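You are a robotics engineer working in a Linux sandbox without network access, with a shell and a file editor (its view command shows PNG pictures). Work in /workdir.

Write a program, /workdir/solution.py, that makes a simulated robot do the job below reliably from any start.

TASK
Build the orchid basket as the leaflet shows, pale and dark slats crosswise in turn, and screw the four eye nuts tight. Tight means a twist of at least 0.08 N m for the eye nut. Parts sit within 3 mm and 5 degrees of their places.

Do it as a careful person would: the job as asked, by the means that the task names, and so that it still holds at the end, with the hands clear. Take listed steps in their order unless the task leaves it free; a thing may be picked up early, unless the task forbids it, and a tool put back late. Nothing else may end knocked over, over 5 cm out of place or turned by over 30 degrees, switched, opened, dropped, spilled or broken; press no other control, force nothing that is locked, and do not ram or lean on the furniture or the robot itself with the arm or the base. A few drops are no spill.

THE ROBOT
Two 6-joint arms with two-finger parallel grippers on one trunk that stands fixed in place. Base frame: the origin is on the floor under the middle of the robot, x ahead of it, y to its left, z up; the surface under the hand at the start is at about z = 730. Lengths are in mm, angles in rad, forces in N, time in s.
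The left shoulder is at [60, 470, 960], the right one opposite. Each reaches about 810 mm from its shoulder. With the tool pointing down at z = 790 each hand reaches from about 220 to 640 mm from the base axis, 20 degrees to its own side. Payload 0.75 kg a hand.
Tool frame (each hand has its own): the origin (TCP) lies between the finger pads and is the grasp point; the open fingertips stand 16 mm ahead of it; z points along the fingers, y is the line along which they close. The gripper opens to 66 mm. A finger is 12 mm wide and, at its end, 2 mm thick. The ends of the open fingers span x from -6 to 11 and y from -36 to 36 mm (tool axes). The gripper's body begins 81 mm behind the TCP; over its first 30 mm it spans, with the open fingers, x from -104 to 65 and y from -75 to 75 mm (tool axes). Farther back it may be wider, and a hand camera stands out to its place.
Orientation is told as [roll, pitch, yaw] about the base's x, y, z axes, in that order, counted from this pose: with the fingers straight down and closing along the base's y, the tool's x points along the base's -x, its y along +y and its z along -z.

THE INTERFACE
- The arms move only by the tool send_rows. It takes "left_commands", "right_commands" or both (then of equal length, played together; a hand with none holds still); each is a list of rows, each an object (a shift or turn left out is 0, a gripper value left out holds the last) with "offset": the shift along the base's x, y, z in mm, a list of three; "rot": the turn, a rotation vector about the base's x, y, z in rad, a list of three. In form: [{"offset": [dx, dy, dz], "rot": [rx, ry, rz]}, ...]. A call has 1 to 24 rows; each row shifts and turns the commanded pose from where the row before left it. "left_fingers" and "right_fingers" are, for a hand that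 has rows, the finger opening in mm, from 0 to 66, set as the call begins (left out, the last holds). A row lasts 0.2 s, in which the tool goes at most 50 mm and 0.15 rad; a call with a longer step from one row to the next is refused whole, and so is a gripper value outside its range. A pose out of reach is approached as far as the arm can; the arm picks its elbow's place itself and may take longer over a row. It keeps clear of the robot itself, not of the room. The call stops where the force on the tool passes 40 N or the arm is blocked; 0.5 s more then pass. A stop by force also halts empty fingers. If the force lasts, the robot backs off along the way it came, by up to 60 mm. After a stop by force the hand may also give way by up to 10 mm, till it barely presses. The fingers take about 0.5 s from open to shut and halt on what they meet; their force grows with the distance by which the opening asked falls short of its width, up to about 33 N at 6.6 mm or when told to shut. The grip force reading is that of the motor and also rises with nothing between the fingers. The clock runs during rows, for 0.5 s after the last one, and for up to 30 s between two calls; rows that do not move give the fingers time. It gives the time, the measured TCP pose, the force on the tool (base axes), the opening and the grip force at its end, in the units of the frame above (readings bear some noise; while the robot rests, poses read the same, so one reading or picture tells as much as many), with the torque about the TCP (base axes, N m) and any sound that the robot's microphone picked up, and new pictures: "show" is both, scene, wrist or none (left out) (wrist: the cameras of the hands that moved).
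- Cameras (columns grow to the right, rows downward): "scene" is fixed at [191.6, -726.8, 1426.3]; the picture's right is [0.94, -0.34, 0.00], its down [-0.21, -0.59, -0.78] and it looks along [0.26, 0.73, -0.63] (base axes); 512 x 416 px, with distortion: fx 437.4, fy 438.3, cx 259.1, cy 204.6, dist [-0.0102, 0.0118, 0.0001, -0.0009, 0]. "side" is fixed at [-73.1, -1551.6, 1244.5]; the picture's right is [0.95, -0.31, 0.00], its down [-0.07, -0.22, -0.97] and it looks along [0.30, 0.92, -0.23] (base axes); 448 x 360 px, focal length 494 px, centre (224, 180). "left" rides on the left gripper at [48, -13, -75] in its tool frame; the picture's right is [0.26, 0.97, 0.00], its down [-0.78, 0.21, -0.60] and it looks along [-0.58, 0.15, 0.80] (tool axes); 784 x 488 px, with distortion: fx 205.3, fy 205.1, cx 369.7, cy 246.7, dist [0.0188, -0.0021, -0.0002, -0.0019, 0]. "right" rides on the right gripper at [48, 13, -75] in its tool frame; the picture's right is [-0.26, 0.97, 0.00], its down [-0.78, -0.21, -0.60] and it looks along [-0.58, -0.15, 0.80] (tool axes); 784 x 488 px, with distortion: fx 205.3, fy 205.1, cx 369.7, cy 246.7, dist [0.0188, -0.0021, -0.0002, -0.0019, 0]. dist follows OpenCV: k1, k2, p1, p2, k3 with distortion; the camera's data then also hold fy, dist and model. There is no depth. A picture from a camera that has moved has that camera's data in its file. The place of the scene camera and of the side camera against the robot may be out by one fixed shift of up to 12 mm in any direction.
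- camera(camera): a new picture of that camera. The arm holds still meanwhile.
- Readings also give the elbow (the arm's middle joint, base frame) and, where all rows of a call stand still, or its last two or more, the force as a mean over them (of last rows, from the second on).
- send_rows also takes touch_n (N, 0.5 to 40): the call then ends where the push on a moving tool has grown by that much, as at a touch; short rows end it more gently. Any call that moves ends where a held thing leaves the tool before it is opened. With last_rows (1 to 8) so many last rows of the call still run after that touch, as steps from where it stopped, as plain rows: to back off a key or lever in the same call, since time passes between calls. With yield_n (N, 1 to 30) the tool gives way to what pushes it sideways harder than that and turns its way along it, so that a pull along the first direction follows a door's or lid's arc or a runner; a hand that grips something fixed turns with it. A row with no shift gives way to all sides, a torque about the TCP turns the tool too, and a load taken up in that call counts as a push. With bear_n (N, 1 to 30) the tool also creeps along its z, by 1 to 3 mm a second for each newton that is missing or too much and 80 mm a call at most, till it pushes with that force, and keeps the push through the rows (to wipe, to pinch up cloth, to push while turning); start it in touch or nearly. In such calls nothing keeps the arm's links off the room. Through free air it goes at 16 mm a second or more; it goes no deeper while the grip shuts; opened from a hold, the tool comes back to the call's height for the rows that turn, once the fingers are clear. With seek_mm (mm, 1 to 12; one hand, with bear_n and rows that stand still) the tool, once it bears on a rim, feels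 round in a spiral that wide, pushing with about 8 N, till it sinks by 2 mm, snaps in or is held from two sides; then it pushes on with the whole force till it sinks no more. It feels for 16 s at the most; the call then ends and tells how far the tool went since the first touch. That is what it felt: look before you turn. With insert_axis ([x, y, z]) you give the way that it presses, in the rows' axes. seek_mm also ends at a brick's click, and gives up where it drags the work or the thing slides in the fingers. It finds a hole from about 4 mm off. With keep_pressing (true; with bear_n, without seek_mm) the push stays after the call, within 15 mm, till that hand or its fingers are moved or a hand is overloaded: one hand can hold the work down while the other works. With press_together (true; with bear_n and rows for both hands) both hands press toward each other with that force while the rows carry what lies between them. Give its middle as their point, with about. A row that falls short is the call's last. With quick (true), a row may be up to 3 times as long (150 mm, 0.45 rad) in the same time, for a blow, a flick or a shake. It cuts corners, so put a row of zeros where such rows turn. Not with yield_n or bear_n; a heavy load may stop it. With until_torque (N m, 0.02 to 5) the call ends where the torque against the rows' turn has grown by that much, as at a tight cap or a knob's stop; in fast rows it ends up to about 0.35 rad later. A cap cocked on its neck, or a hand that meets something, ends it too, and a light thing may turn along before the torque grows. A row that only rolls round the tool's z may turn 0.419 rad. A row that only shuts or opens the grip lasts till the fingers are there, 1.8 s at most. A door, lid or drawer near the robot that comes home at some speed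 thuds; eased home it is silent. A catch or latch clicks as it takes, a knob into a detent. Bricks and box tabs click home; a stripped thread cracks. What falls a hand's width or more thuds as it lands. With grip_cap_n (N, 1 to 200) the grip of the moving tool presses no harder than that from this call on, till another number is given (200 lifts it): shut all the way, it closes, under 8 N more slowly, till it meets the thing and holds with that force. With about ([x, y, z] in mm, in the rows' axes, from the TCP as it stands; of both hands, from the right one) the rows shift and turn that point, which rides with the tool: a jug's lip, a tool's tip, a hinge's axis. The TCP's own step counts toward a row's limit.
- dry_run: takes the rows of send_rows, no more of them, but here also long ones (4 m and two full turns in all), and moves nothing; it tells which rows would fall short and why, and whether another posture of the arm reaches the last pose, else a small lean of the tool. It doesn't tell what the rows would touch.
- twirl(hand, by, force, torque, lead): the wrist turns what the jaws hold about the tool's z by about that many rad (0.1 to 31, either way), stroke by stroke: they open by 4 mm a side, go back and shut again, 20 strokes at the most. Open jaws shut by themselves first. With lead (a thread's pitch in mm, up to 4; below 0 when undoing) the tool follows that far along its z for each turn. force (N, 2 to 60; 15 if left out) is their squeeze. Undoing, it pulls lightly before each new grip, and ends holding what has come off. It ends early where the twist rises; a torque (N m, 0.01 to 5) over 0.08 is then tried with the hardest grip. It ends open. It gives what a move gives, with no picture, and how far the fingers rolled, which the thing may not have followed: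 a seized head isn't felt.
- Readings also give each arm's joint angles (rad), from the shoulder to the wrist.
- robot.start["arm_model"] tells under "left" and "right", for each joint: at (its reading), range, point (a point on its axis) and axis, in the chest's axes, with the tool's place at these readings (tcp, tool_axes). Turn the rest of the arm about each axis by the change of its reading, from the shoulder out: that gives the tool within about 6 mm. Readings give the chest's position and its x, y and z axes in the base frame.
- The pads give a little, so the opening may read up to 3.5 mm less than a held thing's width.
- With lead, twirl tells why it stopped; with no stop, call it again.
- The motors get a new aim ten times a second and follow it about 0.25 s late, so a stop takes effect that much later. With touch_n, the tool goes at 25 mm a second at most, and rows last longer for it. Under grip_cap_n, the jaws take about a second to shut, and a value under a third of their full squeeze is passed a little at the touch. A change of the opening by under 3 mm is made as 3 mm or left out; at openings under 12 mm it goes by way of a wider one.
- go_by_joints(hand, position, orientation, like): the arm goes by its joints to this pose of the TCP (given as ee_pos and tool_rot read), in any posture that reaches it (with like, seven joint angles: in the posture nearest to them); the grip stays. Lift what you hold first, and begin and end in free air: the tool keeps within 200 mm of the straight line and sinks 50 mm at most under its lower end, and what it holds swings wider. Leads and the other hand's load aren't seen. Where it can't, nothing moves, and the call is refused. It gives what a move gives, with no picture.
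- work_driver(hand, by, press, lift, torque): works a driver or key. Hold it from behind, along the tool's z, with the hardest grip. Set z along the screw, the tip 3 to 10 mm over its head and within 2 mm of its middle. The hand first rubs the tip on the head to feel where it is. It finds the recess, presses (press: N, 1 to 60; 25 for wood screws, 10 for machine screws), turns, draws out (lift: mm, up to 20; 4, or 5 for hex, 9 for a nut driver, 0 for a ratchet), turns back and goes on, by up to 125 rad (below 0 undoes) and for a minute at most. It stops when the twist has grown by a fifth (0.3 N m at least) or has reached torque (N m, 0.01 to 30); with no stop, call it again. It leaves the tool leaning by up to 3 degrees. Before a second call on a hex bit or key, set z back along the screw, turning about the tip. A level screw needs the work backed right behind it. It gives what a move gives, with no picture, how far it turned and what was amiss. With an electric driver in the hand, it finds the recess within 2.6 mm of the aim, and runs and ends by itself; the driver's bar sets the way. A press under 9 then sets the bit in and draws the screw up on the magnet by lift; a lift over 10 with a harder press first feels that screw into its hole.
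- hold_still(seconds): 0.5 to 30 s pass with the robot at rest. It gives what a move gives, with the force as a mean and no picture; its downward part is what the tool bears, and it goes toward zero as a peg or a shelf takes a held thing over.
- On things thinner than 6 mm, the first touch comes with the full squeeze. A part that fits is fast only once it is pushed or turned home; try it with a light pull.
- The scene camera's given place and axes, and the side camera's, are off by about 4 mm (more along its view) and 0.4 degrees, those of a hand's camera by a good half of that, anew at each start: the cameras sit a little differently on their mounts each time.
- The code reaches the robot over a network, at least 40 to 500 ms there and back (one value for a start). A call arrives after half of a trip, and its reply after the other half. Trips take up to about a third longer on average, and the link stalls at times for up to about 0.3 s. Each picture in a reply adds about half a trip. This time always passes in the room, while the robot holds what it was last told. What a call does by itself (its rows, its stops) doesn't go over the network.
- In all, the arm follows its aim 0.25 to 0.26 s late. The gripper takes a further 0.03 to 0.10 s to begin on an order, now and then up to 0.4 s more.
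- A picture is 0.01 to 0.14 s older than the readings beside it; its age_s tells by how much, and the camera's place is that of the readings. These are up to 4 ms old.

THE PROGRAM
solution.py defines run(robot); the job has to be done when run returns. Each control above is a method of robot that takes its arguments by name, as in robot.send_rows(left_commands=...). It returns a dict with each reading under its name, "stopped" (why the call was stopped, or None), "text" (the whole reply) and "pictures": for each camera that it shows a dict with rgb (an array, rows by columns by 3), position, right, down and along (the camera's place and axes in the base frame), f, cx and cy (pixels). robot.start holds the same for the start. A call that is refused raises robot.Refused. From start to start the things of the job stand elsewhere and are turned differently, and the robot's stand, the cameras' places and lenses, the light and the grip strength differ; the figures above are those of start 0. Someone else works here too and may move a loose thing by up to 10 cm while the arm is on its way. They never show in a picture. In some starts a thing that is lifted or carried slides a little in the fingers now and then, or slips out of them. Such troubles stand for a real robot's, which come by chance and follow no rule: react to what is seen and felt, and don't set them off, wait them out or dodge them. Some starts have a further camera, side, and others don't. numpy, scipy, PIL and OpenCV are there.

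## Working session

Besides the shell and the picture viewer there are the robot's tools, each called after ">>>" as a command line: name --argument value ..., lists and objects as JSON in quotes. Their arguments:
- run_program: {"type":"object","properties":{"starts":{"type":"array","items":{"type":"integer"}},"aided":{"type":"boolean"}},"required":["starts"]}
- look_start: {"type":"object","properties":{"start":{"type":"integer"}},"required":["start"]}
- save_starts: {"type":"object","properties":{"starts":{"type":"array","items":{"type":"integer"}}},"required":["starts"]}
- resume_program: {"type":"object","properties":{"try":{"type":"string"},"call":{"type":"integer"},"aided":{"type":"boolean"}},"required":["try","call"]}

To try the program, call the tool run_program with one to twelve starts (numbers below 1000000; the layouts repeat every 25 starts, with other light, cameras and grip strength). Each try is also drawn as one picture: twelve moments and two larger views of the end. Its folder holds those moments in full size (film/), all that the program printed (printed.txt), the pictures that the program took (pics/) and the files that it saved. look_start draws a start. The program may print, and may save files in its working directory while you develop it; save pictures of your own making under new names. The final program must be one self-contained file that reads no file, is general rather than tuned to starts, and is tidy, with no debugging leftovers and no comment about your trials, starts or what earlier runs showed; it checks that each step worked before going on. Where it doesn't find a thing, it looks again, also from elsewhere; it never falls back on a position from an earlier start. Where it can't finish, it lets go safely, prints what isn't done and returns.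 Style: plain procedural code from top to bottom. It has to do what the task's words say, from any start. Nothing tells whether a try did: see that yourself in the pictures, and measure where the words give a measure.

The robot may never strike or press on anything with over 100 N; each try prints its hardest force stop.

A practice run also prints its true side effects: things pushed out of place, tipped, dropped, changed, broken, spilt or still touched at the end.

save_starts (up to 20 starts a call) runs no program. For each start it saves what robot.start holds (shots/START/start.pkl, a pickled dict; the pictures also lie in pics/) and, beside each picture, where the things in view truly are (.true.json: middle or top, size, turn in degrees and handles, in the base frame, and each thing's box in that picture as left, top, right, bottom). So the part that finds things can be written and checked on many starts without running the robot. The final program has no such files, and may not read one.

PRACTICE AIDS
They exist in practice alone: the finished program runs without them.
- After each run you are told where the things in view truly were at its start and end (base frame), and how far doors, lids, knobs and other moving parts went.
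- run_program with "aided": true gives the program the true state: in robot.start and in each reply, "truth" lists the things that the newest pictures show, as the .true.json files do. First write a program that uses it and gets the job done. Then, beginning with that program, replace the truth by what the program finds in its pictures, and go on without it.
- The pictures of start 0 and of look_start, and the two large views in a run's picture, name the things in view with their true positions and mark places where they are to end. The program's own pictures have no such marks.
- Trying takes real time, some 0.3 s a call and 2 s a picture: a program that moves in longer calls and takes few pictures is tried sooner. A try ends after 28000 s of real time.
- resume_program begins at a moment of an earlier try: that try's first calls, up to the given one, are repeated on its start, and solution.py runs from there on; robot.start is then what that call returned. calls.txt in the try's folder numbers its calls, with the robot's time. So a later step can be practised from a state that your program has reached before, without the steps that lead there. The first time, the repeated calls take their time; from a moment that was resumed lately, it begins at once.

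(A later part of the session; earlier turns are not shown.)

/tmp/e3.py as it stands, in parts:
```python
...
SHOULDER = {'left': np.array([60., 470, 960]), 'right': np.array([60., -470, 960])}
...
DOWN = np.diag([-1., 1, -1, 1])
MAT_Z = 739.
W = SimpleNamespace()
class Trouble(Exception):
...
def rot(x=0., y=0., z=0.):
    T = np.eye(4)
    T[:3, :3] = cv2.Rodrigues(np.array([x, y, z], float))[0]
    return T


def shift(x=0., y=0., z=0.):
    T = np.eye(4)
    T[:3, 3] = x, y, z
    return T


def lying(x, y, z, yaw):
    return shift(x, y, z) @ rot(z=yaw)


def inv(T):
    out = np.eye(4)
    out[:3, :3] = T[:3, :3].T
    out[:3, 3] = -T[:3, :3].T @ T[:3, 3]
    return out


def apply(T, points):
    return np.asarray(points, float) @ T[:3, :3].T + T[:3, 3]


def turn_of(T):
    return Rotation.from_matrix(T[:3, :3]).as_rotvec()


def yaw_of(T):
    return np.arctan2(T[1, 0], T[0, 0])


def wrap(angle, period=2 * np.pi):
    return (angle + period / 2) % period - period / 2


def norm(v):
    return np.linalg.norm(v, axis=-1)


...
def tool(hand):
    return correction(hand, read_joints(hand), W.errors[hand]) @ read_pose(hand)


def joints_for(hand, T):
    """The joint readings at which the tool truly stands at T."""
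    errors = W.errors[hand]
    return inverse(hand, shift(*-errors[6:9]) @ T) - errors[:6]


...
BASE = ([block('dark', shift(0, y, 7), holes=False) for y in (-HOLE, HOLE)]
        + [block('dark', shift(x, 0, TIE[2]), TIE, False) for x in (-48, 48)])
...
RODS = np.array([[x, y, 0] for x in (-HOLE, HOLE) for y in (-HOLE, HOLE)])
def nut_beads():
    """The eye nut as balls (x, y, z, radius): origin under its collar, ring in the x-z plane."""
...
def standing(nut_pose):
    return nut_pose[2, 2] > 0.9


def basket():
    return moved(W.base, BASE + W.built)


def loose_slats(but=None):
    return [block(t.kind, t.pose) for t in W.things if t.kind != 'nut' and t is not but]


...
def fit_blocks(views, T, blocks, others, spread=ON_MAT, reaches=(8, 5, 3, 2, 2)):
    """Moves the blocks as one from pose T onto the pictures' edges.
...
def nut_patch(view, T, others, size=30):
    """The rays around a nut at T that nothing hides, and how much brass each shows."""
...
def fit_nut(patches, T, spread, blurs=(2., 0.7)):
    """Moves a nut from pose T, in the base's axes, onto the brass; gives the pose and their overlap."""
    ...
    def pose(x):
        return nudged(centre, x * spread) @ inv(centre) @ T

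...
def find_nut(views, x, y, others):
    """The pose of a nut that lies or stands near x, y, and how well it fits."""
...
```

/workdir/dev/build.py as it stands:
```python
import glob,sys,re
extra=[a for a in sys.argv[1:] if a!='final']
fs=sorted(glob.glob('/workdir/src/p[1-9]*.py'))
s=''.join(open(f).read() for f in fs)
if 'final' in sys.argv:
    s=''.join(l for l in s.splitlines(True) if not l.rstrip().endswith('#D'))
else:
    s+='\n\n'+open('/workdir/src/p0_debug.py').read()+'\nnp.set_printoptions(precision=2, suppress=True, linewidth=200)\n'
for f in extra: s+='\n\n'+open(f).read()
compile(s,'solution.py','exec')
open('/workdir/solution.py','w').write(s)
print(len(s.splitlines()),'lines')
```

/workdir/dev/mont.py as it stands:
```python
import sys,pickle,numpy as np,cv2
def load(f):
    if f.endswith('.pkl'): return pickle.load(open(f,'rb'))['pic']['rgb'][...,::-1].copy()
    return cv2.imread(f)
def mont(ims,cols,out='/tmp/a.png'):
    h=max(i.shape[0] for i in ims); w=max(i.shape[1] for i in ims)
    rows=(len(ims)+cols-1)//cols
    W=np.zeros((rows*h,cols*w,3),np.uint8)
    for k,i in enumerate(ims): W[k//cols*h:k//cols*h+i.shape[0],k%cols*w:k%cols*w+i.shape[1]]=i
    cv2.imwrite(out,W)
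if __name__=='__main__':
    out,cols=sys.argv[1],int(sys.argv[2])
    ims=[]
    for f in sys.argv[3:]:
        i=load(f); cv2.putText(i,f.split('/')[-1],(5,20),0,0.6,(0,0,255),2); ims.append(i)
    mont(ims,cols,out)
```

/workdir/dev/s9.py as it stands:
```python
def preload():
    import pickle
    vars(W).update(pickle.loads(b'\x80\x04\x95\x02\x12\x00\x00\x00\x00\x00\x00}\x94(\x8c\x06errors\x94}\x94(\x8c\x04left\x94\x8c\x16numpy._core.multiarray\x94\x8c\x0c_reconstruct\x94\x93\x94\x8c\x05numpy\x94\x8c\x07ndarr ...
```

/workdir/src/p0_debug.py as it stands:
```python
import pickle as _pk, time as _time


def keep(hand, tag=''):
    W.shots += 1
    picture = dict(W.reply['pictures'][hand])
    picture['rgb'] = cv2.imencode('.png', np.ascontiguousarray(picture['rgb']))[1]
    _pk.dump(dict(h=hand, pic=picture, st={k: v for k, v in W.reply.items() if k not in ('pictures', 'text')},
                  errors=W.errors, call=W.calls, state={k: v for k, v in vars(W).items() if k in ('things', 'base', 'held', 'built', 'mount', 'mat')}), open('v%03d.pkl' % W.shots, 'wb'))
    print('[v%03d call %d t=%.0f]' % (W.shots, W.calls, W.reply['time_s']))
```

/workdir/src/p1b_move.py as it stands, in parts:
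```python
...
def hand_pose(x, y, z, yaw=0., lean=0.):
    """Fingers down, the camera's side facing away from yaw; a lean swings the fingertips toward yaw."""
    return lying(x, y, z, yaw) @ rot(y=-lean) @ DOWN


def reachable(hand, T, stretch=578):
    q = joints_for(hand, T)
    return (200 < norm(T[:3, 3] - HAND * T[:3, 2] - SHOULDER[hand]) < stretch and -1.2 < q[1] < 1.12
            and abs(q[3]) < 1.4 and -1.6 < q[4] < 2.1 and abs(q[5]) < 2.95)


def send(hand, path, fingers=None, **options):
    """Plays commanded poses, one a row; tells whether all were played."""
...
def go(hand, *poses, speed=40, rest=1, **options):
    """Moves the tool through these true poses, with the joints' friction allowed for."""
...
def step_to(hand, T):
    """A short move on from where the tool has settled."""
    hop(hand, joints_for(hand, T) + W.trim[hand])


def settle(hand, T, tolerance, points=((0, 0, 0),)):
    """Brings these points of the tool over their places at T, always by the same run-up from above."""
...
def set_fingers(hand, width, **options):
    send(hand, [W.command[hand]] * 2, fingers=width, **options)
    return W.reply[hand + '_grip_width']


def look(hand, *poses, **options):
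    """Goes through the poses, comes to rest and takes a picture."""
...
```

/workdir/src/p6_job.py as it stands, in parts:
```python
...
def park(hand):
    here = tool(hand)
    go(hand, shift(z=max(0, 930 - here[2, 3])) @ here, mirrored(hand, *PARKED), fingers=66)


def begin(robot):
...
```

```bash
cd /workdir; cat > /tmp/t1.py <<'EOF'
exec(open('/workdir/dev/env.py').read())
exec(open('/workdir/dev/s9.py').read()); preload()
print(W.base, W.mat)
for t in W.things: print(t.kind, t.pose[:3,3], t.pose[:3,2] if t.kind=='nut' else np.degrees(yaw_of(t.pose)))
for t in W.things:
    if t.kind=='nut':
        c=apply(t.pose,[0,0,21]); h='left' if c[1]>0 else 'right'; psi=np.arctan2(t.pose[1,2],t.pose[0,2])
        T=hand_pose(c[0],c[1],752,psi,-.65); print(h,c,psi,joints_for(h,T),reachable(h,T))
        for yaw in np.arange(-6,6)*np.pi/6:
            T=hand_pose(c[0],c[1],767,yaw,.96); print('   ',round(yaw,2),joints_for(h,T),reachable(h,T))
EOF
python3 /tmp/t1.py; python3 - <<'EOF'
import pickle
d=pickle.load(open('/workdir/shots/9/start.pkl','rb'))
for j in d['arm_model']['left']['joints'] if 'joints' in d['arm_model']['left'] else []: print(j)
print(d['arm_model']['left'].keys() if isinstance(d['arm_model']['left'],dict) else d['arm_model']['left'])
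EOF
```

```text
[[ -0.    -1.     0.   439.85]
 [  1.    -0.    -0.    30.78]
 [  0.     0.     1.   738.93]
 [  0.     0.     0.     1.  ]] namespace(kind='mat', pose=array([[  0.,  -1.,   0., 404.],
       [  1.,   0.,   0.,  30.],
       [  0.,   0.,   1., 739.],
       [  0.,   0.,   0.,   1.]]), half=array([428., 168.,   0.]), holes=True)
pale [ 470.51 -289.91  745.47] 0.13095680662911285
pale [ 470.41 -246.07  745.5 ] 0.20499074388048252
pale [ 470.47 -334.01  745.7 ] 0.20475936202227543
pale [318.2  -22.59 745.96] 101.52846889184376
pale [ 427.44 -205.34  745.52] 172.3786201004406
pale [469.54 175.86 745.71] 0.0383636615429121
pale [ 470.16 -158.21  745.91] 0.1170099894415352
pale [469.21 395.68 745.83] -0.13959636321987728
pale [441.18 439.62 745.91] 6.878061496723309
pale [483.16 358.56 745.84] 3.564985976675897
dark [469.5  263.94 745.43] -0.04512288628072162
dark [469.39 307.66 745.72] 0.012081540744908902
dark [469.77 219.97 745.15] 0.1192299343568336
dark [ 470.75 -378.07  745.61] 0.32483350023466684
dark [ 470.15 -114.28  745.82] 0.0893666600574223
dark [262.93  30.29 746.  ] 90.21024768547174
nut [ 256.07 -224.86  749.25] [-0.37 -0.9  -0.23]
nut [264.68 -89.46 749.4 ] [-0.97  0.09 -0.23]
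nut [284.59 183.12 749.2 ] [ 0.75 -0.62 -0.23]
nut [292.55 415.44 749.34] [ 0.96  0.16 -0.24]
right [ 248.32 -243.77  744.43] -1.9597827905275071 [ 0.7   0.42  2.71 -0.53 -0.64 -3.13] False
    -3.14 [ 0.58  0.78  1.78  0.44  1.46 -2.84] True
    -2.62 [ 0.76  0.84  1.63  0.16  1.62 -3.  ] False
    -2.09 [ 0.95  0.85  1.6  -0.12  1.64  3.07] False
    -1.57 [ 1.13  0.81  1.71 -0.39  1.54  2.89] True
    -1.05 [ 1.3   0.72  1.93 -0.68  1.33  2.79] True
    -0.52 [ 1.44  0.63  2.22 -1.06  1.09  2.83] True
    0.0 [ 1.48  0.57  2.52  1.48 -0.96 -0.07] False
    0.52 [ 1.28  0.6   2.76  0.64 -1.14  0.17] False
    1.05 [ 0.7   0.63  2.82 -0.34 -1.25 -0.11] False
    1.57 [ 0.34  0.57  2.62 -1.24 -0.98 -0.06] True
    2.09 [ 0.32  0.6   2.33  1.19  1.02 -2.9 ] True
    2.62 [ 0.43  0.68  2.04  0.75  1.24 -2.78] True
right [244.34 -87.66 744.48] 3.0533094020131655 [ 1.42  0.66  1.89 -1.    0.82 -0.87] True
    -3.14 [ 0.84  1.    1.26  0.63  1.63 -2.53] True
    -2.62 [ 0.97  1.18  0.86  0.36  1.98 -2.72] False
    -2.09 [ 1.11  1.31  0.6   0.03  2.19 -3.07] False
    -1.57 [ 1.26  1.23  0.75 -0.33  2.07  2.81] False
    -1.05 [ 1.39  1.06  1.13 -0.6   1.74  2.57] True
    -0.52 [ 1.49  0.88  1.54 -0.89  1.37  2.48] True
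    0.0 [ 1.53  0.72  1.93 -1.32  1.02  2.56] True
    0.52 [ 1.45  0.62  2.25  1.08 -0.82 -0.3 ] True
    1.05 [ 1.19  0.58  2.4   0.12 -0.81 -0.03] True
    1.57 [ 0.89  0.6   2.32 -0.85 -0.8   0.2 ] True
    2.09 [ 0.75  0.68  2.04  1.45  0.93 -2.62] False
    2.62 [ 0.76  0.82  1.67  0.94  1.25 -2.49] True
left [300.34 170.09 744.41] -0.6912363468608013 [-0.85  0.9   1.34 -0.08  1.55 -0.16] True
    -3.14 [-0.64  0.97  1.32 -0.5   1.7   2.63] True
    -2.62 [-0.52  0.83  1.66 -0.8   1.38  2.54] True
    -2.09 [-0.46  0.69  2.02 -1.23  1.07  2.61] True
    -1.57 [-0.52  0.6   2.33  1.2  -0.85 -0.26] True
    -1.05 [-0.79  0.58  2.51  0.28 -0.91 -0.06] True
    -0.52 [-1.14  0.58  2.46 -0.64 -0.87  0.02] True
    0.0 [-1.32  0.63  2.21 -1.51 -0.9   0.3 ] False
    0.52 [-1.32  0.75  1.87  1.04  1.19 -2.65] True
    1.05 [-1.23  0.89  1.51  0.69  1.52 -2.65] True
    1.57 [-1.09  1.03  1.2   0.41  1.81 -2.81] True
    2.09 [-0.94  1.11  1.01  0.11  1.98 -3.09] False
    2.62 [-0.79  1.09  1.06 -0.22  1.93  2.87] True
left [312.65 418.9  744.34] 0.17032308269004323 [-0.09  0.63  1.98 -0.16  1.18 -0.18] True
    -3.14 [-0.13  0.79  1.76 -0.09  1.56  3.03] False
    -2.62 [ 0.07  0.75  1.86 -0.36  1.46  2.88] True
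    -2.09 [ 0.26  0.68  2.07 -0.65  1.27  2.81] True
    -1.57 [ 0.41  0.6   2.33 -1.04  1.07  2.89] True
    -1.05 [ 0.47  0.58  2.62  1.48 -0.94  0.04] False
    -0.52 [ 0.25  0.69  2.86  0.65 -1.26  0.26] False
    0.0 [-0.53  0.73  2.89 -0.42 -1.38 -0.29] False
    0.52 [-0.88  0.59  2.68 -1.29 -0.97 -0.22] False
    1.05 [-0.85  0.59  2.4   1.17  1.03 -3.03] False
    1.57 [-0.71  0.66  2.12  0.74  1.22 -2.91] True
    2.09 [-0.53  0.73  1.9   0.44  1.42 -2.94] True
    2.62 [-0.33  0.78  1.77  0.17  1.55 -3.08] False
dict_keys(['at', 'range', 'point', 'axis', 'slides', 'tcp', 'tool_axes'])
```

View /workdir/runs/011_start9/film.png

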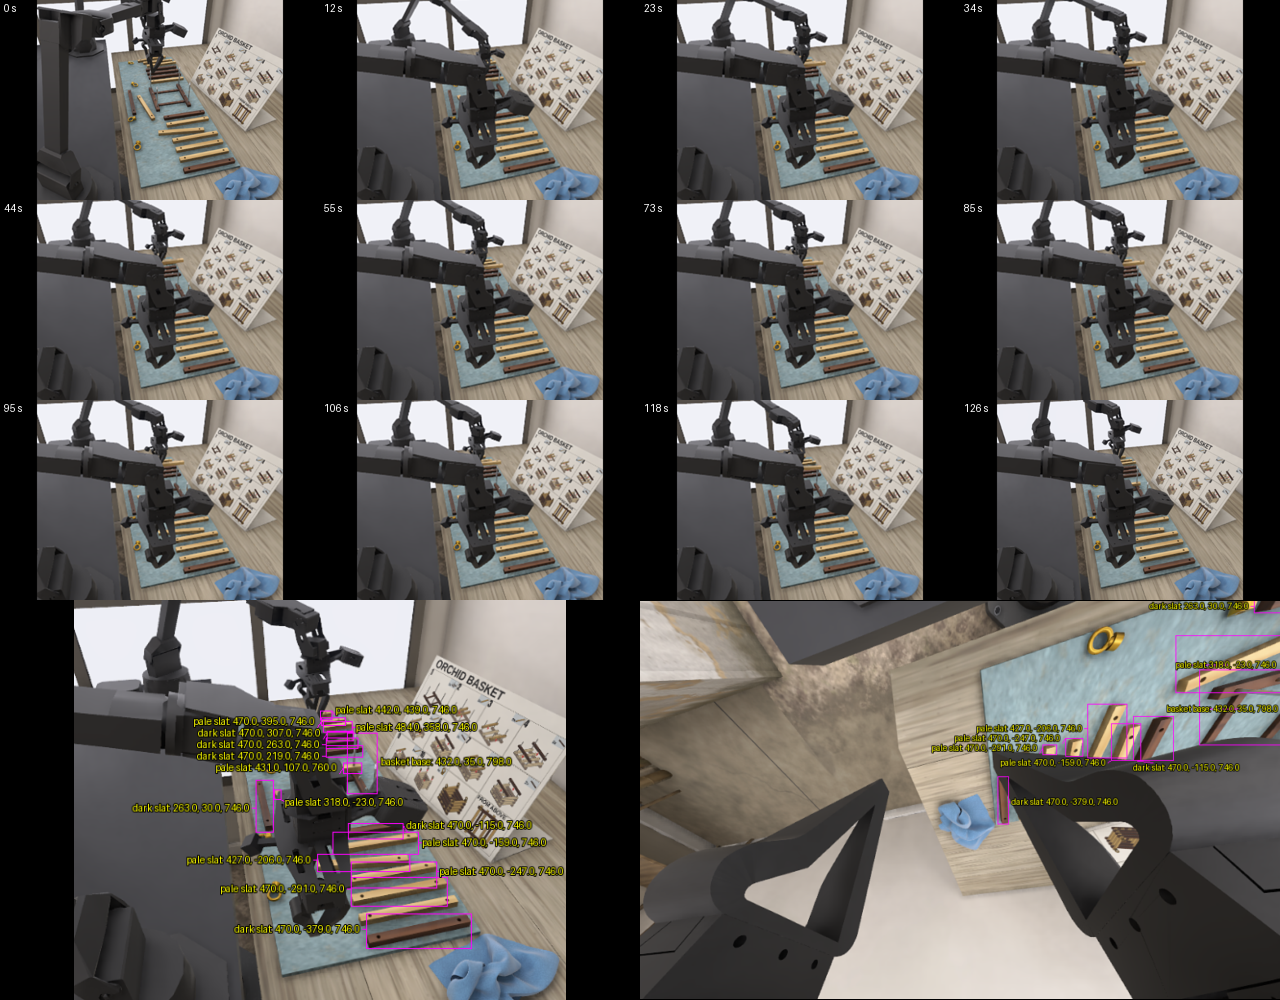

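```bash
cd /workdir; cat > dev/e4.py <<'EOF'
def F(h): return np.array(W.reply[h+'_force']),np.array(W.reply[h+'_torque']),W.reply[h+'_grip_width'],W.reply[h+'_finger_force']
def rel(A,B): D=inv(B)@A; return np.r_[D[:3,3],turn_of(D)*1000]
def tr(tag):
    for t in W.reply.get('truth') or []:
        if 'nut' in t['name'] or 'base' in t['name']: print('   truth',tag,{k:v for k,v in t.items() if k!='box'})
def nutgrasp(N,along,lean,cx,flip=0):
    c=apply(N,[0,0,along]); psi=np.arctan2(N[1,2],N[0,2])
    T=hand_pose(0,0,0,psi+flip,lean)
    low=min(apply(T,[[-3,0,16],[9,0,16]])[:,2]-apply(T,[cx,0,16])[2])
    d=(c[2]-MAT_Z+0.3+low)/np.cos(lean)
    T[:3,3]=c-T[:3,:3]@[cx,0,16-d]
    return T
def see_nut(h,t,*poses,**o):
    v=look(h,*poses,**o); tr('see')
    N,met=find_nut([v],*apply(t.pose,[0,0,18])[:2],basket()+loose_slats()); print('nut',N[:3,3],N[:3,2],met,'moved',N[:3,3]-t.pose[:3,3]); t.pose=N; return N
def in_hand(h,held,*poses,spread=np.array([3,3,3,.3,.3,.3])):
    v=look(h,*poses); tr('held'); T=tool(h)@held
    N,met=fit_nut([nut_patch(v,T,[])],T,spread); print('in hand',rel(inv(tool(h))@N,held),met,F(h)); return inv(tool(h))@N,v
def run(robot):
    begin(robot); preload(); h='left'; park('right')
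    nuts=[min(W.things,key=lambda t:norm(t.pose[:2,3]-p)) for p in ([284,183],[292,415])]
    t=nuts[0]
    N=see_nut(h,t,shift(z=120)@nutgrasp(t.pose,21,0,3),fingers=42)
    G=nutgrasp(N,21,0,3); go(h,shift(z=25)@G); settle(h,shift(z=18)@G,0.7); step_to(h,G); print('down',rel(tool(h),G),F(h))
    send(h,[W.command[h]]*10,fingers=0,grip_cap_n=1); print('light',F(h))
    held=inv(tool(h))@N; step_to(h,shift(z=35)@G); send(h,[W.command[h]]*10); in_hand(h,held)
    step_to(h,shift(z=1)@G); set_fingers(h,42,grip_cap_n=200); go(h,shift(z=100)@G)
    for t,along,cx,yaw,l2 in ((nuts[0],21,1,0.6,.96),(nuts[1],5,2,-2.1,.84)):
        N=see_nut(h,t,shift(z=170)@nutgrasp(t.pose,21,0,3),fingers=42)
        G=nutgrasp(N,along,-.65,cx)
        N=see_nut(h,t,shift(z=50)@G); G=nutgrasp(N,along,-.65,cx)
        settle(h,shift(z=18)@G,0.7); step_to(h,G); print('down',rel(tool(h),G),F(h))
        set_fingers(h,0); print('closed',rel(tool(h),G),F(h)); held=inv(tool(h))@N
        held,v=in_hand(h,held,shift(z=50)@G)
        c=apply(N,[0,0,21]); S=hand_pose(c[0],c[1],0,yaw,l2); Nn=S@held
        print('tilt',np.degrees(np.arccos(Nn[2,2])))
        b=nut_beads(); S[2,3]=MAT_Z-(apply(Nn,b[:,:3])[:,2]-b[:,3]).min(); print(S[:3,3])
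        go(h,hand_pose(c[0],c[1],930,np.arctan2(N[1,2],N[0,2])),hand_pose(c[0],c[1],930,yaw,0),shift(z=60)@S)
        held,v=in_hand(h,held)
        settle(h,shift(z=10)@S,1.0); step_to(h,shift(z=-.5)@S); print('stand',rel(tool(h),S),F(h)); in_hand(h,held)
        set_fingers(h,50); look(h); tr('rel'); t.pose=S@held
        go(h,shift(z=60)@S@shift(z=-20)); go(h,hand_pose(c[0],c[1],930,yaw,0))
        N=see_nut(h,t,hand_pose(*t.pose[:2,3],850,0))
    rod=min(apply(W.base,RODS),key=lambda p:norm(p-SHOULDER[h]))
    for t in nuts:
        if standing(t.pose): break
    else: return
    yaw=wrap(yaw_of(t.pose)+.5,np.pi)-.5
    N=see_nut(h,t,hand_pose(*t.pose[:2,3],810,yaw),fingers=24)
    yaw=wrap(yaw_of(N)+.5,np.pi)-.5; N=lying(*N[:3,3],yaw)
    G=N@shift(z=12+16)@DOWN@shift(x=-3)
    settle(h,shift(z=12)@G,0.5); step_to(h,G); print('down',rel(tool(h),G),F(h))
    set_fingers(h,0); print('closed',rel(tool(h),G),F(h)); held=inv(tool(h))@N
    held,v=in_hand(h,held,shift(z=150)@G,spread=np.array([2,2,2,.05,.05,.05]))
    print('held',rel(held,inv(shift(z=28)@DOWN@shift(x=-3))))
    on=lambda z,a:lying(rod[0],rod[1],MAT_Z+119+z,a)@inv(held)
    go(h,on(25,1.0)); v=look(h,shift(y=20)@on(25,1.0))
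    W.base,met,d=fit_blocks([v],W.base,BASE,loose_slats()); print('base',W.base[:3,3],met)
    rod=min(apply(W.base,RODS),key=lambda p:norm(p-SHOULDER[h]))
    settle(h,on(4,1.0),0.4,[held[:3,3]]); look(h)
    step_to(h,on(-2,1.0)); print('on',apply(inv(lying(*rod[:2],858,0))@tool(h)@held,[0,0,0]),F(h)); look(h); tr('on')
    for k in range(1,9):
        go(h,on(-2-.1*k,1.0-k*np.pi/8),rest=0); print('turn',k,apply(inv(lying(*rod[:2],858,0))@tool(h)@held,[0,0,0]),F(h))
    look(h); tr('turned'); set_fingers(h,40); look(h); tr('open'); look(h,on(40,1.0)); tr('up')
EOF
python3 dev/build.py dev/s9.py dev/e4.py
```

```text
844 lines
```

>>> run_program --starts '[9]' --aided true

```text
start 9: the program crashed; ended at 66 s after 38 calls; force stops 10, the hardest at 67 N; side effects: none; picture: runs/012_start9/film.png
truly, at the start (base frame, mm): basket base middle [440.0, 30.0, 798.0], turned -90.0 degrees; pale slat middle [470.0, 175.0, 746.0], turned 0.0 degrees; pale slat middle [427.0, -206.0, 746.0], turned -8.0 degrees; pale slat middle [484.0, 358.0, 746.0], turned 4.0 degrees; pale slat middle [318.0, -23.0, 746.0], turned 101.0 degrees; dark slat middle [470.0, -115.0, 746.0], turned 0.0 degrees; dark slat middle [470.0, 307.0, 746.0], turned 0.0 degrees; pale slat middle [470.0, -159.0, 746.0], turned 0.0 degrees; pale slat middle [470.0, 395.0, 746.0], turned 0.0 degrees; dark slat middle [263.0, 30.0, 746.0], turned -90.0 degrees; dark slat middle [470.0, 263.0, 746.0], turned 0.0 degrees; pale slat middle [470.0, -291.0, 746.0], turned 0.0 degrees; pale slat middle [442.0, 439.0, 746.0], turned -173.0 degrees; dark slat middle [470.0, 219.0, 746.0], turned 0.0 degrees; dark slat middle [470.0, -379.0, 746.0], turned 0.0 degrees; pale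 slat middle [470.0, -247.0, 746.0], turned 0.0 degrees
truly, at the end (base frame, mm): basket base middle [451.0, 17.0, 798.0], turned -91.0 degrees; pale slat middle [470.0, 175.0, 746.0], turned 0.0 degrees; pale slat middle [427.0, -206.0, 746.0], turned -8.0 degrees; pale slat middle [484.0, 358.0, 746.0], turned 4.0 degrees; pale slat middle [318.0, -23.0, 746.0], turned 101.0 degrees; dark slat middle [470.0, -115.0, 746.0], turned 0.0 degrees; dark slat middle [470.0, 307.0, 746.0], turned 0.0 degrees; pale slat middle [470.0, -159.0, 746.0], turned 0.0 degrees; pale slat middle [470.0, 395.0, 746.0], turned 0.0 degrees; dark slat middle [263.0, 30.0, 746.0], turned -90.0 degrees; dark slat middle [470.0, 263.0, 746.0], turned 0.0 degrees; pale slat middle [470.0, -291.0, 746.0], turned 0.0 degrees; pale slat middle [442.0, 439.0, 746.0], turned -173.0 degrees; dark slat middle [470.0, 219.0, 746.0], turned 0.0 degrees; dark slat middle [470.0, -379.0, 746.0], turned 0.0 degrees; pale slat middle [470.0, -247.0, 746.0], turned 0.0 degrees
stopped (left hand): the force on the tool passed its limit at 67 N (the readings are from after the stop); the commanded pose is now the measured one
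down [ 12.23  -0.93 -39.99   6.44 -74.84   4.89] (array([ 1.9, -2.4,  2. ]), array([-0.56, -0.52, -0.05]), 41.9, 0.1)
closed [ 12.38  -0.93 -39.9    3.71 -74.67   3.14] (array([ 1.4, -1.9,  1.1]), array([-0.18, -0.06,  0.01]), 0.0, 25.6)
  go left [-0.84  0.81  1.33 -0.09  1.65 -0.18] [-3.   7.8  6.  -3.   5.  -3. ] [ -0.41   5.78 -11.5   -1.56  10.57  -5.95] [ 0.41 -1.11  0.54]
[v005 call 34 t=54]
   truth held {'name': 'basket base', 'centre': [451.0, 17.0, 798.0], 'size': [180.0, 160.0, 119.0], 'yaw': -91.0, 'tilt': 0, 'foot_top_z': [739.0, 858.0]}
in hand [ 0.  0.  0.  0.  0. -0.] 0.0 (array([ 9.2, -9.8, -6. ]), array([-0.28, -0.15,  0.07]), 0.0, 26.0)
tilt 15.371810889369321
[297.7  172.95 784.93]
  go left [-1.31  0.55  1.87  0.94  1.33 -2.5 ] [-3. 21.  6.  3.  5. -3.] [ -1.75  -5.77 -17.36   0.34  25.94  12.07] [ 1.22 -2.78  7.83]
[v006 call 37 t=66]
   truth held {'name': 'basket base', 'centre': [451.0, 17.0, 798.0], 'size': [180.0, 160.0, 119.0], 'yaw': -91.0, 'tilt': 0, 'foot_top_z': [739.0, 858.0]}
in hand [-0.  0. -0. -0.  0. -0.] 0.0 (array([0.4, 1.4, 3.2]), array([-0.21,  0.17, -0.11]), 0.0, 26.2)
Traceback (most recent call last):
  File "solution.py", line 820, in run
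    settle(h,shift(z=10)@S,1.0); step_to(h,shift(z=-.5)@S); print('stand',rel(tool(h),S),F(h)); in_hand(h,held)
    ~~~~~~^^^^^^^^^^^^^^^^^^^^^
  File "solution.py", line 212, in settle
    hop(hand, q + W.trim[hand] + RUN_UP)
    ~~~^^^^^^^^^^^^^^^^^^^^^^^^^^^^^^^^^
  File "solution.py", line 197, in hop
    W.reply = W.robot.go_by_joints(hand=hand, position=T[:3, 3].tolist(), orientation=angles.tolist(),
              ~~~~~~~~~~~~~~~~~~~~^^^^^^^^^^^^^^^^^^^^^^^^^^^^^^^^^^^^^^^^^^^^^^^^^^^^^^^^^^^^^^^^^^^^
Refused: it found no way there; nothing moved
```

```bash
cd /workdir; cat runs/012_start9/printed.txt | cut -c1-220 | head -90; cat runs/012_start9/calls.txt | cut -c1-200 | head -50; ls runs/012_start9/pics
```

```text
  go right [ 0.02 -0.47  2.3  -0.03  1.31  0.01] [ -3. -21.   6.  -3.  -5.  -3.] [-6.18 -5.33 -5.92 -3.13  1.3  -3.84] [ 1.27 -1.89  2.84]
  go left [-0.89  0.26  1.87  0.01  1.02 -0.25] [-3. 21.  6.  3. -5.  3.] [-1.46  4.99 -3.42  1.89 -1.72 -5.51] [ 0.5  -1.02 -1.1 ]
[v001 call 4 t=10]
   truth see {'name': 'basket base', 'centre': [440.0, 30.0, 798.0], 'size': [180.0, 160.0, 119.0], 'yaw': -90.0, 'tilt': 0, 'foot_top_z': [739.0, 858.0]}
nut [284.02 184.5  749.29] [ 0.75 -0.62 -0.23] 0.8759195276871896 moved [-0.57  1.38  0.08]
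  go left [-0.89  0.47  1.94  0.01  0.74 -0.25] [ 0.52 21.    6.   -0.62 -5.    2.25] [-2.89 -0.88  5.12 -1.7  -6.6   2.94] [-1.48 -0.27 -0.68]
  settle [ 0.41  0.37 -0.07] [ 2.28  0.34 -0.34 -2.68  0.55  2.79]
down [ -2.22  -0.21  -4.99   4.78 -11.3   -3.84] (array([-2.1,  3.4, 11.5]), array([-0.53, -0.48,  0.06]), 42.0, 0.0)
light (array([-4.2,  5.3,  9.6]), array([-0.95, -0.86,  0.03]), 27.9, 3.4)
[v002 call 12 t=23]
   truth held {'name': 'basket base', 'centre': [438.0, 31.0, 798.0], 'size': [180.0, 160.0, 119.0], 'yaw': -90.0, 'tilt': 0, 'foot_top_z': [739.0, 858.0]}
in hand [ -0.52   4.42  -4.09 -20.68   3.95  74.76] 0.8964111109797922 (array([ 4.1, -2.7, -6.4]), array([-0.18, -0.09,  0.03]), 27.9, 3.6)
  go left [-0.89  0.3   1.9   0.01  0.95 -0.25] [ -3. -21.  -6.   3.   5.  -3.] [ 2.95 -3.03 -4.15 -0.29  3.37  2.4 ] [ 1.63 -0.23  2.18]
  go left [-0.89  0.18  1.8   0.01  1.17 -0.25] [ -3. -21.  -6.   3.   5.  -3.] [ 3.22 -5.11  0.2   1.23 -0.35  2.9 ] [1.3  0.78 1.92]
[v003 call 16 t=30]
   truth see {'name': 'basket base', 'centre': [437.0, 33.0, 798.0], 'size': [180.0, 160.0, 119.0], 'yaw': -90.0, 'tilt': 0, 'foot_top_z': [739.0, 858.0]}
nut [282.88 184.79 749.26] [ 0.76 -0.61 -0.23] 0.8882993176614943 moved [-1.14  0.3  -0.03]
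  go left [-0.84  0.81  1.33 -0.09  1.66 -0.18] [ 3. 21. -6. -3.  5.  3.] [  2.14 -12.16  -3.37  -2.48   2.4    4.08] [ 2.07 -1.77  5.55]
[v004 call 17 t=34]
   truth see {'name': 'basket base', 'centre': [440.0, 30.0, 798.0], 'size': [180.0, 160.0, 119.0], 'yaw': -90.0, 'tilt': 0, 'foot_top_z': [739.0, 858.0]}
nut [281.77 185.75 749.37] [ 0.76 -0.61 -0.23] 0.8416579201851104 moved [-1.12  0.95  0.11]
  settle [ 7.76 -6.2  24.29] [  5.67 -51.31 -11.4   -3.31  21.34  15.78]
STOP hop 21 stopped (left hand): the force on the tool passed its limit at 49 N (the readings are from after the stop); the commanded pose is now the measured one
  settle [ 8.48 -7.39 23.81] [  5.9  -50.81 -13.19  -5.19  16.25  15.67]
STOP hop 23 stopped (left hand): the force on the tool passed its limit at 57 N (the readings are from after the stop); the commanded pose is now the measured one
  settle [ 8.97 -7.91 23.23] [  6.43 -52.01 -11.11  -6.04   9.17  14.42]
STOP hop 25 stopped (left hand): the force on the tool passed its limit at 48 N (the readings are from after the stop); the commanded pose is now the measured one
  settle [ 8.89 -7.52 23.2 ] [  5.77 -52.66  -9.66  -3.73   8.96   4.97]
STOP hop 26 stopped (left hand): the force on the tool passed its limit at 44 N (the readings are from after the stop); the commanded pose is now the measured one
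STOP hop 27 stopped (left hand): the force on the tool passed its limit at 55 N (the readings are from after the stop); the commanded pose is now the measured one
  settle [10.09 -7.69 22.6 ] [  3.67 -54.66  -7.48   4.31   0.25  -1.77]
STOP hop 28 stopped (left hand): the force on the tool passed its limit at 47 N (the readings are from after the stop); the commanded pose is now the measured one
STOP hop 29 stopped (left hand): the force on the tool passed its limit at 56 N (the readings are from after the stop); the commanded pose is now the measured one
  settle [10.89 -8.49 22.02] [  3.59 -55.9   -6.17   4.81  -7.92  -0.44]
STOP hop 30 stopped (left hand): the force on the tool passed its limit at 44 N (the readings are from after the stop); the commanded pose is now the measured one
STOP hop 31 stopped (left hand): the force on the tool passed its limit at 56 N (the readings are from after the stop); the commanded pose is now the measured one
  settle [ 9.08 -8.1  22.71] [  1.44 -55.12  -6.46   3.75   0.73  -5.21]
STOP hop 32 stopped (left hand): the force on the tool passed its limit at 67 N (the readings are from after the stop); the commanded pose is now the measured one
down [ 12.23  -0.93 -39.99   6.44 -74.84   4.89] (array([ 1.9, -2.4,  2. ]), array([-0.56, -0.52, -0.05]), 41.9, 0.1)
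closed [ 12.38  -0.93 -39.9    3.71 -74.67   3.14] (array([ 1.4, -1.9,  1.1]), array([-0.18, -0.06,  0.01]), 0.0, 25.6)
  go left [-0.84  0.81  1.33 -0.09  1.65 -0.18] [-3.   7.8  6.  -3.   5.  -3. ] [ -0.41   5.78 -11.5   -1.56  10.57  -5.95] [ 0.41 -1.11  0.54]
[v005 call 34 t=54]
   truth held {'name': 'basket base', 'centre': [451.0, 17.0, 798.0], 'size': [180.0, 160.0, 119.0], 'yaw': -91.0, 'tilt': 0, 'foot_top_z': [739.0, 858.0]}
in hand [ 0.  0.  0.  0.  0. -0.] 0.0 (array([ 9.2, -9.8, -6. ]), array([-0.28, -0.15,  0.07]), 0.0, 26.0)
tilt 15.371810889369321
[297.7  172.95 784.93]
  go left [-1.31  0.55  1.87  0.94  1.33 -2.5 ] [-3. 21.  6.  3.  5. -3.] [ -1.75  -5.77 -17.36   0.34  25.94  12.07] [ 1.22 -2.78  7.83]
[v006 call 37 t=66]
   truth held {'name': 'basket base', 'centre': [451.0, 17.0, 798.0], 'size': [180.0, 160.0, 119.0], 'yaw': -91.0, 'tilt': 0, 'foot_top_z': [739.0, 858.0]}
in hand [-0.  0. -0. -0.  0. -0.] 0.0 (array([0.4, 1.4, 3.2]), array([-0.21,  0.17, -0.11]), 0.0, 26.2)
Traceback (most recent call last):
  File "solution.py", line 820, in run
    settle(h,shift(z=10)@S,1.0); step_to(h,shift(z=-.5)@S); print('stand',rel(tool(h),S),F(h)); in_hand(h,held)
    ~~~~~~^^^^^^^^^^^^^^^^^^^^^
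  File "solution.py", line 212, in settle
    hop(hand, q + W.trim[hand] + RUN_UP)
    ~~~^^^^^^^^^^^^^^^^^^^^^^^^^^^^^^^^^
  File "solution.py", line 197, in hop
    W.reply = W.robot.go_by_joints(hand=hand, position=T[:3, 3].tolist(), orientation=angles.tolist(),
              ~~~~~~~~~~~~~~~~~~~~^^^^^^^^^^^^^^^^^^^^^^^^^^^^^^^^^^^^^^^^^^^^^^^^^^^^^^^^^^^^^^^^^^^^
Refused: it found no way there; nothing moved
1 0.9 s go_by_joints
2 1.8 s go_by_joints
3 6.7 s send_rows
4 9.6 s send_rows
5 11.7 s send_rows
6 12.7 s go_by_joints
7 13.6 s go_by_joints
8 14.6 s go_by_joints
9 18.3 s send_rows
10 19.2 s go_by_joints
11 21.9 s send_rows
12 23.0 s send_rows
13 24.3 s go_by_joints
14 26.0 s send_rows
15 27.7 s send_rows
16 29.9 s send_rows
17 33.6 s send_rows
18 35.0 s go_by_joints
19 36.0 s go_by_joints
20 36.9 s go_by_joints
21 38.0 s go_by_joints
22 39.0 s go_by_joints
23 40.1 s go_by_joints
24 41.1 s go_by_joints
25 42.1 s go_by_joints
26 43.4 s go_by_joints
27 44.6 s go_by_joints
28 46.0 s go_by_joints
29 47.2 s go_by_joints
30 48.5 s go_by_joints
31 49.7 s go_by_joints
32 50.9 s go_by_joints
33 52.2 s send_rows
34 53.9 s send_rows
35 59.5 s send_rows
36 64.6 s send_rows
37 65.7 s send_rows
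000_left.json
000_left.png
000_right.json
000_right.png
000_scene.json
000_scene.png
000_side.json
000_side.png
005_left.json
005_left.png
015_left.json
015_left.png
020_left.json
020_left.png
022_left.json
022_left.png
043_left.json
043_left.png
048_left.json
048_left.png
```

View /workdir/runs/012_start9/film.png

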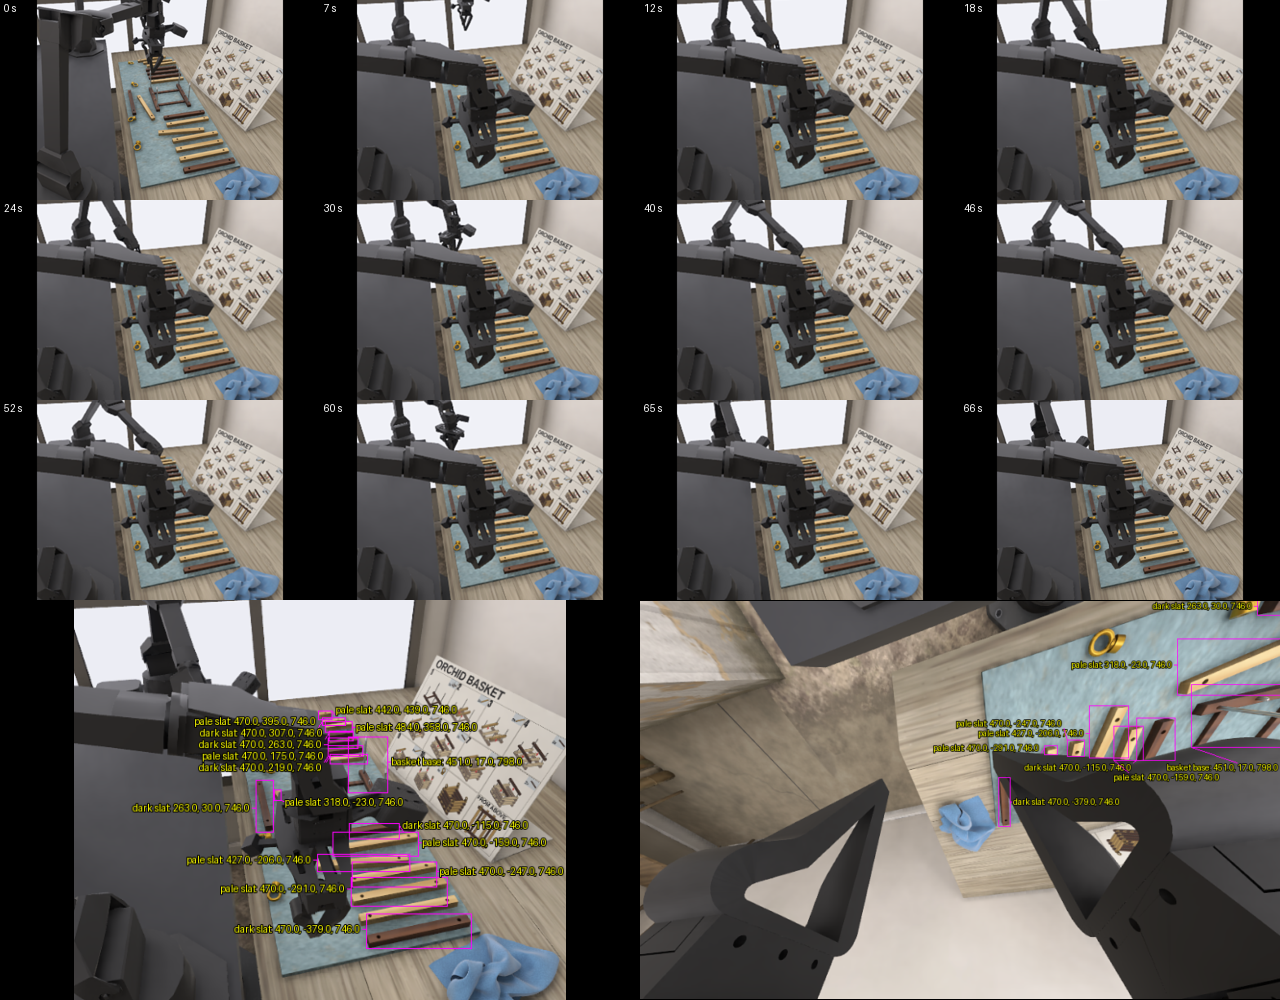

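```bash
cd /workdir; sed -i 's/^PARKED = .*/PARKED = (200, 650, 980, 0.7, 0.0)/' src/p6_job.py; cat > dev/ex.py <<'EOF'
def F(h): return np.array(W.reply[h+'_force']),np.array(W.reply[h+'_torque']),W.reply[h+'_grip_width'],W.reply[h+'_finger_force']
def rel(A,B): D=inv(B)@A; return np.r_[D[:3,3],turn_of(D)*1000]
def tr(tag):
    for t in W.reply.get('truth') or []:
        if 'nut' in t['name'] or 'base' in t['name']: print('   truth',tag,{k:v for k,v in t.items() if k!='box'})
EOF
cat > dev/e5.py <<'EOF'
def probe(h,T0,step,n=23):
    last=W.command[h]
    rows=[{'offset':(T0[:3,3]-last[:3,3]).tolist(),'rot':turn_of(T0@inv(last)).tolist()}]+[{'offset':list(step)}]*n
    r=W.robot.dry_run(left_commands=rows); print('PROBE',T0[:3,3],T0[:3,0],T0[:3,2],step,r['text'][:700])
def run(robot):
    begin(robot); preload(); h='left'; park('right'); go(h,hand_pose(350,200,930))
    for y in (50,250):
        for z in (757,800,870,940):
            probe(h,hand_pose(300,y,z,0),(-10,0,0))
    for z in (757,870): probe(h,hand_pose(300,200,z,-1.57),(-10,0,0))
    probe(h,hand_pose(380,200,765,.6,.96),(-10,0,0))
    probe(h,hand_pose(300,400,757,0),(-10,0,0))
    probe(h,hand_pose(300,400,870,0),(-10,0,0))
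    rods=apply(W.base,RODS); rod=min(rods,key=lambda p:norm(p-SHOULDER[h]))
    a=np.arctan2(*(W.base[:2,3]-rod[:2])[::-1])+np.pi/2; a=wrap(a+.8,np.pi)-.8
    G=hand_pose(rod[0],rod[1],MAT_Z+119-14,a)@shift(x=-3); print(joints_for(h,G))
    v=look(h,shift(z=60)@G,fingers=24); tr('0')
    B,met,d=fit_blocks([v],W.base,BASE,loose_slats()); print('base',rel(B,W.base),met); G=B@inv(W.base)@G; W.base=B
    settle(h,shift(z=10)@G,0.7); step_to(h,G); set_fingers(h,0); print(F(h)); held=inv(tool(h))@W.base
    v=look(h,shift(z=40)@G,speed=15); tr('lifted'); print(F(h),rel(tool(h),shift(z=40)@G))
    B,met,d=fit_blocks([v],tool(h)@held,BASE,loose_slats(),np.array([5,5,5,.05,.05,.05]),(12,8,5,3,2,2)); print('base',rel(B,tool(h)@held),met)
    goal=lying(292,300,MAT_Z,yaw_of(W.base)+np.pi/2); E=goal@inv(held); print(joints_for(h,E))
    if not reachable(h,E): goal=goal@rot(z=np.pi); E=goal@inv(held); print(joints_for(h,E))
    v=look(h,shift(z=40)@E,speed=20); tr('carried'); print(F(h),rel(tool(h),shift(z=40)@E))
    B,met,d=fit_blocks([v],tool(h)@held,BASE,loose_slats(),np.array([5,5,5,.05,.05,.05]),(12,8,5,3,2,2)); print('base',rel(B,tool(h)@held),met)
    go(h,E,speed=10); print(F(h),rel(tool(h),E)); set_fingers(h,30)
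    v=look(h,shift(z=70)@E); tr('put')
    B,met,d=fit_blocks([v],goal,BASE,loose_slats()); print('base',rel(B,goal),met)
    park(h)
EOF
python3 dev/build.py dev/s9.py dev/ex.py dev/e5.py
```

```text
816 lines
```

>>> run_program --starts '[9]' --aided true

```text
start 9: the program ran to its end; ended at 47 s after 32 calls; force stops 1, the hardest at 55 N; side effects: none; picture: runs/013_start9/film.png
truly, at the start (base frame, mm): basket base middle [440.0, 30.0, 798.0], turned -90.0 degrees; pale slat middle [470.0, 175.0, 746.0], turned 0.0 degrees; pale slat middle [427.0, -206.0, 746.0], turned -8.0 degrees; pale slat middle [484.0, 358.0, 746.0], turned 4.0 degrees; pale slat middle [318.0, -23.0, 746.0], turned 101.0 degrees; dark slat middle [470.0, -115.0, 746.0], turned 0.0 degrees; dark slat middle [470.0, 307.0, 746.0], turned 0.0 degrees; pale slat middle [470.0, -159.0, 746.0], turned 0.0 degrees; pale slat middle [470.0, 395.0, 746.0], turned 0.0 degrees; dark slat middle [263.0, 30.0, 746.0], turned -90.0 degrees; dark slat middle [470.0, 263.0, 746.0], turned 0.0 degrees; pale slat middle [470.0, -291.0, 746.0], turned 0.0 degrees; pale slat middle [442.0, 439.0, 746.0], turned -173.0 degrees; dark slat middle [470.0, 219.0, 746.0], turned 0.0 degrees; dark slat middle [470.0, -379.0, 746.0], turned 0.0 degrees; pale slat middle [470.0, -247.0, 746.0], turned 0.0 degrees
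truly, at the end (base frame, mm): basket base middle [292.0, 297.0, 804.0], turned 2.0 degrees; pale slat middle [470.0, 175.0, 746.0], turned 0.0 degrees; pale slat middle [427.0, -206.0, 746.0], turned -8.0 degrees; pale slat middle [484.0, 358.0, 746.0], turned 4.0 degrees; pale slat middle [318.0, -23.0, 746.0], turned 101.0 degrees; dark slat middle [470.0, -115.0, 746.0], turned 0.0 degrees; dark slat middle [470.0, 307.0, 746.0], turned 0.0 degrees; pale slat middle [470.0, -159.0, 746.0], turned 0.0 degrees; pale slat middle [470.0, 395.0, 746.0], turned 0.0 degrees; dark slat middle [263.0, 30.0, 746.0], turned -90.0 degrees; dark slat middle [470.0, 263.0, 746.0], turned 0.0 degrees; pale slat middle [470.0, -291.0, 746.0], turned 0.0 degrees; pale slat middle [442.0, 439.0, 746.0], turned -173.0 degrees; dark slat middle [471.0, 220.0, 746.0], turned 0.0 degrees; dark slat middle [470.0, -379.0, 746.0], turned 0.0 degrees; pale slat middle [470.0, -247.0, 746.0], turned 0.0 degrees
6.  3.  5.  3.] [-0.13 -0.17 -2.99  0.78  5.76  2.54] [-0.09  0.26  0.93]
[v001 call 7 t=21]
   truth 0 {'name': 'basket base', 'centre': [440.0, 30.0, 798.0], 'size': [180.0, 160.0, 119.0], 'yaw': -90.0, 'tilt': 0, 'foot_top_z': [739.0, 858.0]}
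base [ 0.82  0.4  -0.09  0.53  1.28  0.32] 0.9770642201834863
  settle [ 0.09  1.26 -0.94] [ 2.94  1.97 -0.04 -3.08  3.59  7.11]
  settle [ 0.67 -0.44 -0.24] [ 0.17  3.39 -5.17  0.82  2.83 -5.29]
(array([1. , 2.2, 6.1]), array([0.07, 0.24, 0.05]), 4.2, 33.0)
  go left [-0.88  0.52  1.42  0.01  1.21  1.43] [ -2.24 -21.    -6.    -1.94   5.     3.  ] [-1.33 -0.13  1.23 -0.81  1.73  3.57] [-1.06  0.08 -0.28]
[v002 call 14 t=30]
   truth lifted {'name': 'basket base', 'centre': [438.0, 30.0, 838.0], 'size': [180.0, 160.0, 119.0], 'yaw': -90.0, 'tilt': 1, 'foot_top_z': [777.0, 899.0]}
(array([ 2.8, -3.8, -5.6]), array([0.05, 0.1 , 0.04]), 4.2, 32.6) [-0.69 -0.8   0.28  2.9  -0.41  4.61]
base [ 1.14  0.88 -1.1  17.76  1.56  0.17] 0.8406593406593407
[-0.99  0.09  2.27  0.01  0.79 -0.25]
  go left [-0.99 -0.01  2.23  0.01  0.94 -0.25] [ -3.   -21.     6.    -1.45  -5.    -3.  ] [ 1.9  -5.96  3.69 -4.61 -3.74  7.91] [-0.22  0.06  0.88]
[v003 call 15 t=35]
   truth carried {'name': 'basket base', 'centre': [291.0, 297.0, 837.0], 'size': [180.0, 160.0, 119.0], 'yaw': 0.0, 'tilt': 1, 'foot_top_z': [775.0, 898.0]}
(array([ 6.6, -8.7, -3.5]), array([ 0.18,  0.19, -0.07]), 4.2, 33.0) [ 0.21 -0.11 -0.88  4.79 -5.19  3.23]
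base [ 1.38  1.27 -1.17 13.06 -2.71  3.28] 0.7914438502673797
  go left [-0.99  0.09  2.27  0.01  0.79 -0.25] [-3.  21.   6.   2.9 -5.  -3. ] [-4.16 -0.66 -1.09 -1.16 -3.74 -3.22] [-0.44 -1.82  0.42]
(array([-2.1, -0.9,  8.7]), array([ 0.14, -0.33,  0.01]), 4.5, 33.1) [-0.97 -1.61 -0.42  1.89 -5.19  0.12]
  go left [-0.99 -0.07  2.18  0.01  1.05 -0.25] [  1.53 -21.    -6.     3.     5.    -0.49] [-2.37 -4.07 -0.6   3.59  5.72 -1.84] [-0.46  0.57  1.36]
[v004 call 18 t=42]
   truth put {'name': 'basket base', 'centre': [292.0, 297.0, 804.0], 'size': [180.0, 160.0, 119.0], 'yaw': 2.0, 'tilt': 5, 'foot_top_z': [736.0, 872.0]}
base [-5.03 -1.9   0.01 -0.27  0.31 66.76] 0.45622119815668205
STOP 19 stopped in row 21 (left hand): the force on the tool passed its limit at 55 N (the readings are from after the stop); the commanded pose is now the measured one
  go left [ 0.89 -0.4   2.25  0.01  1.3   0.15] [  3.   -21.     6.    -0.62   5.     3.  ] [-349.73 -238.85  170.79  -53.23   45.7   -35.56] [  6.99 -99.4   -2.53]
```

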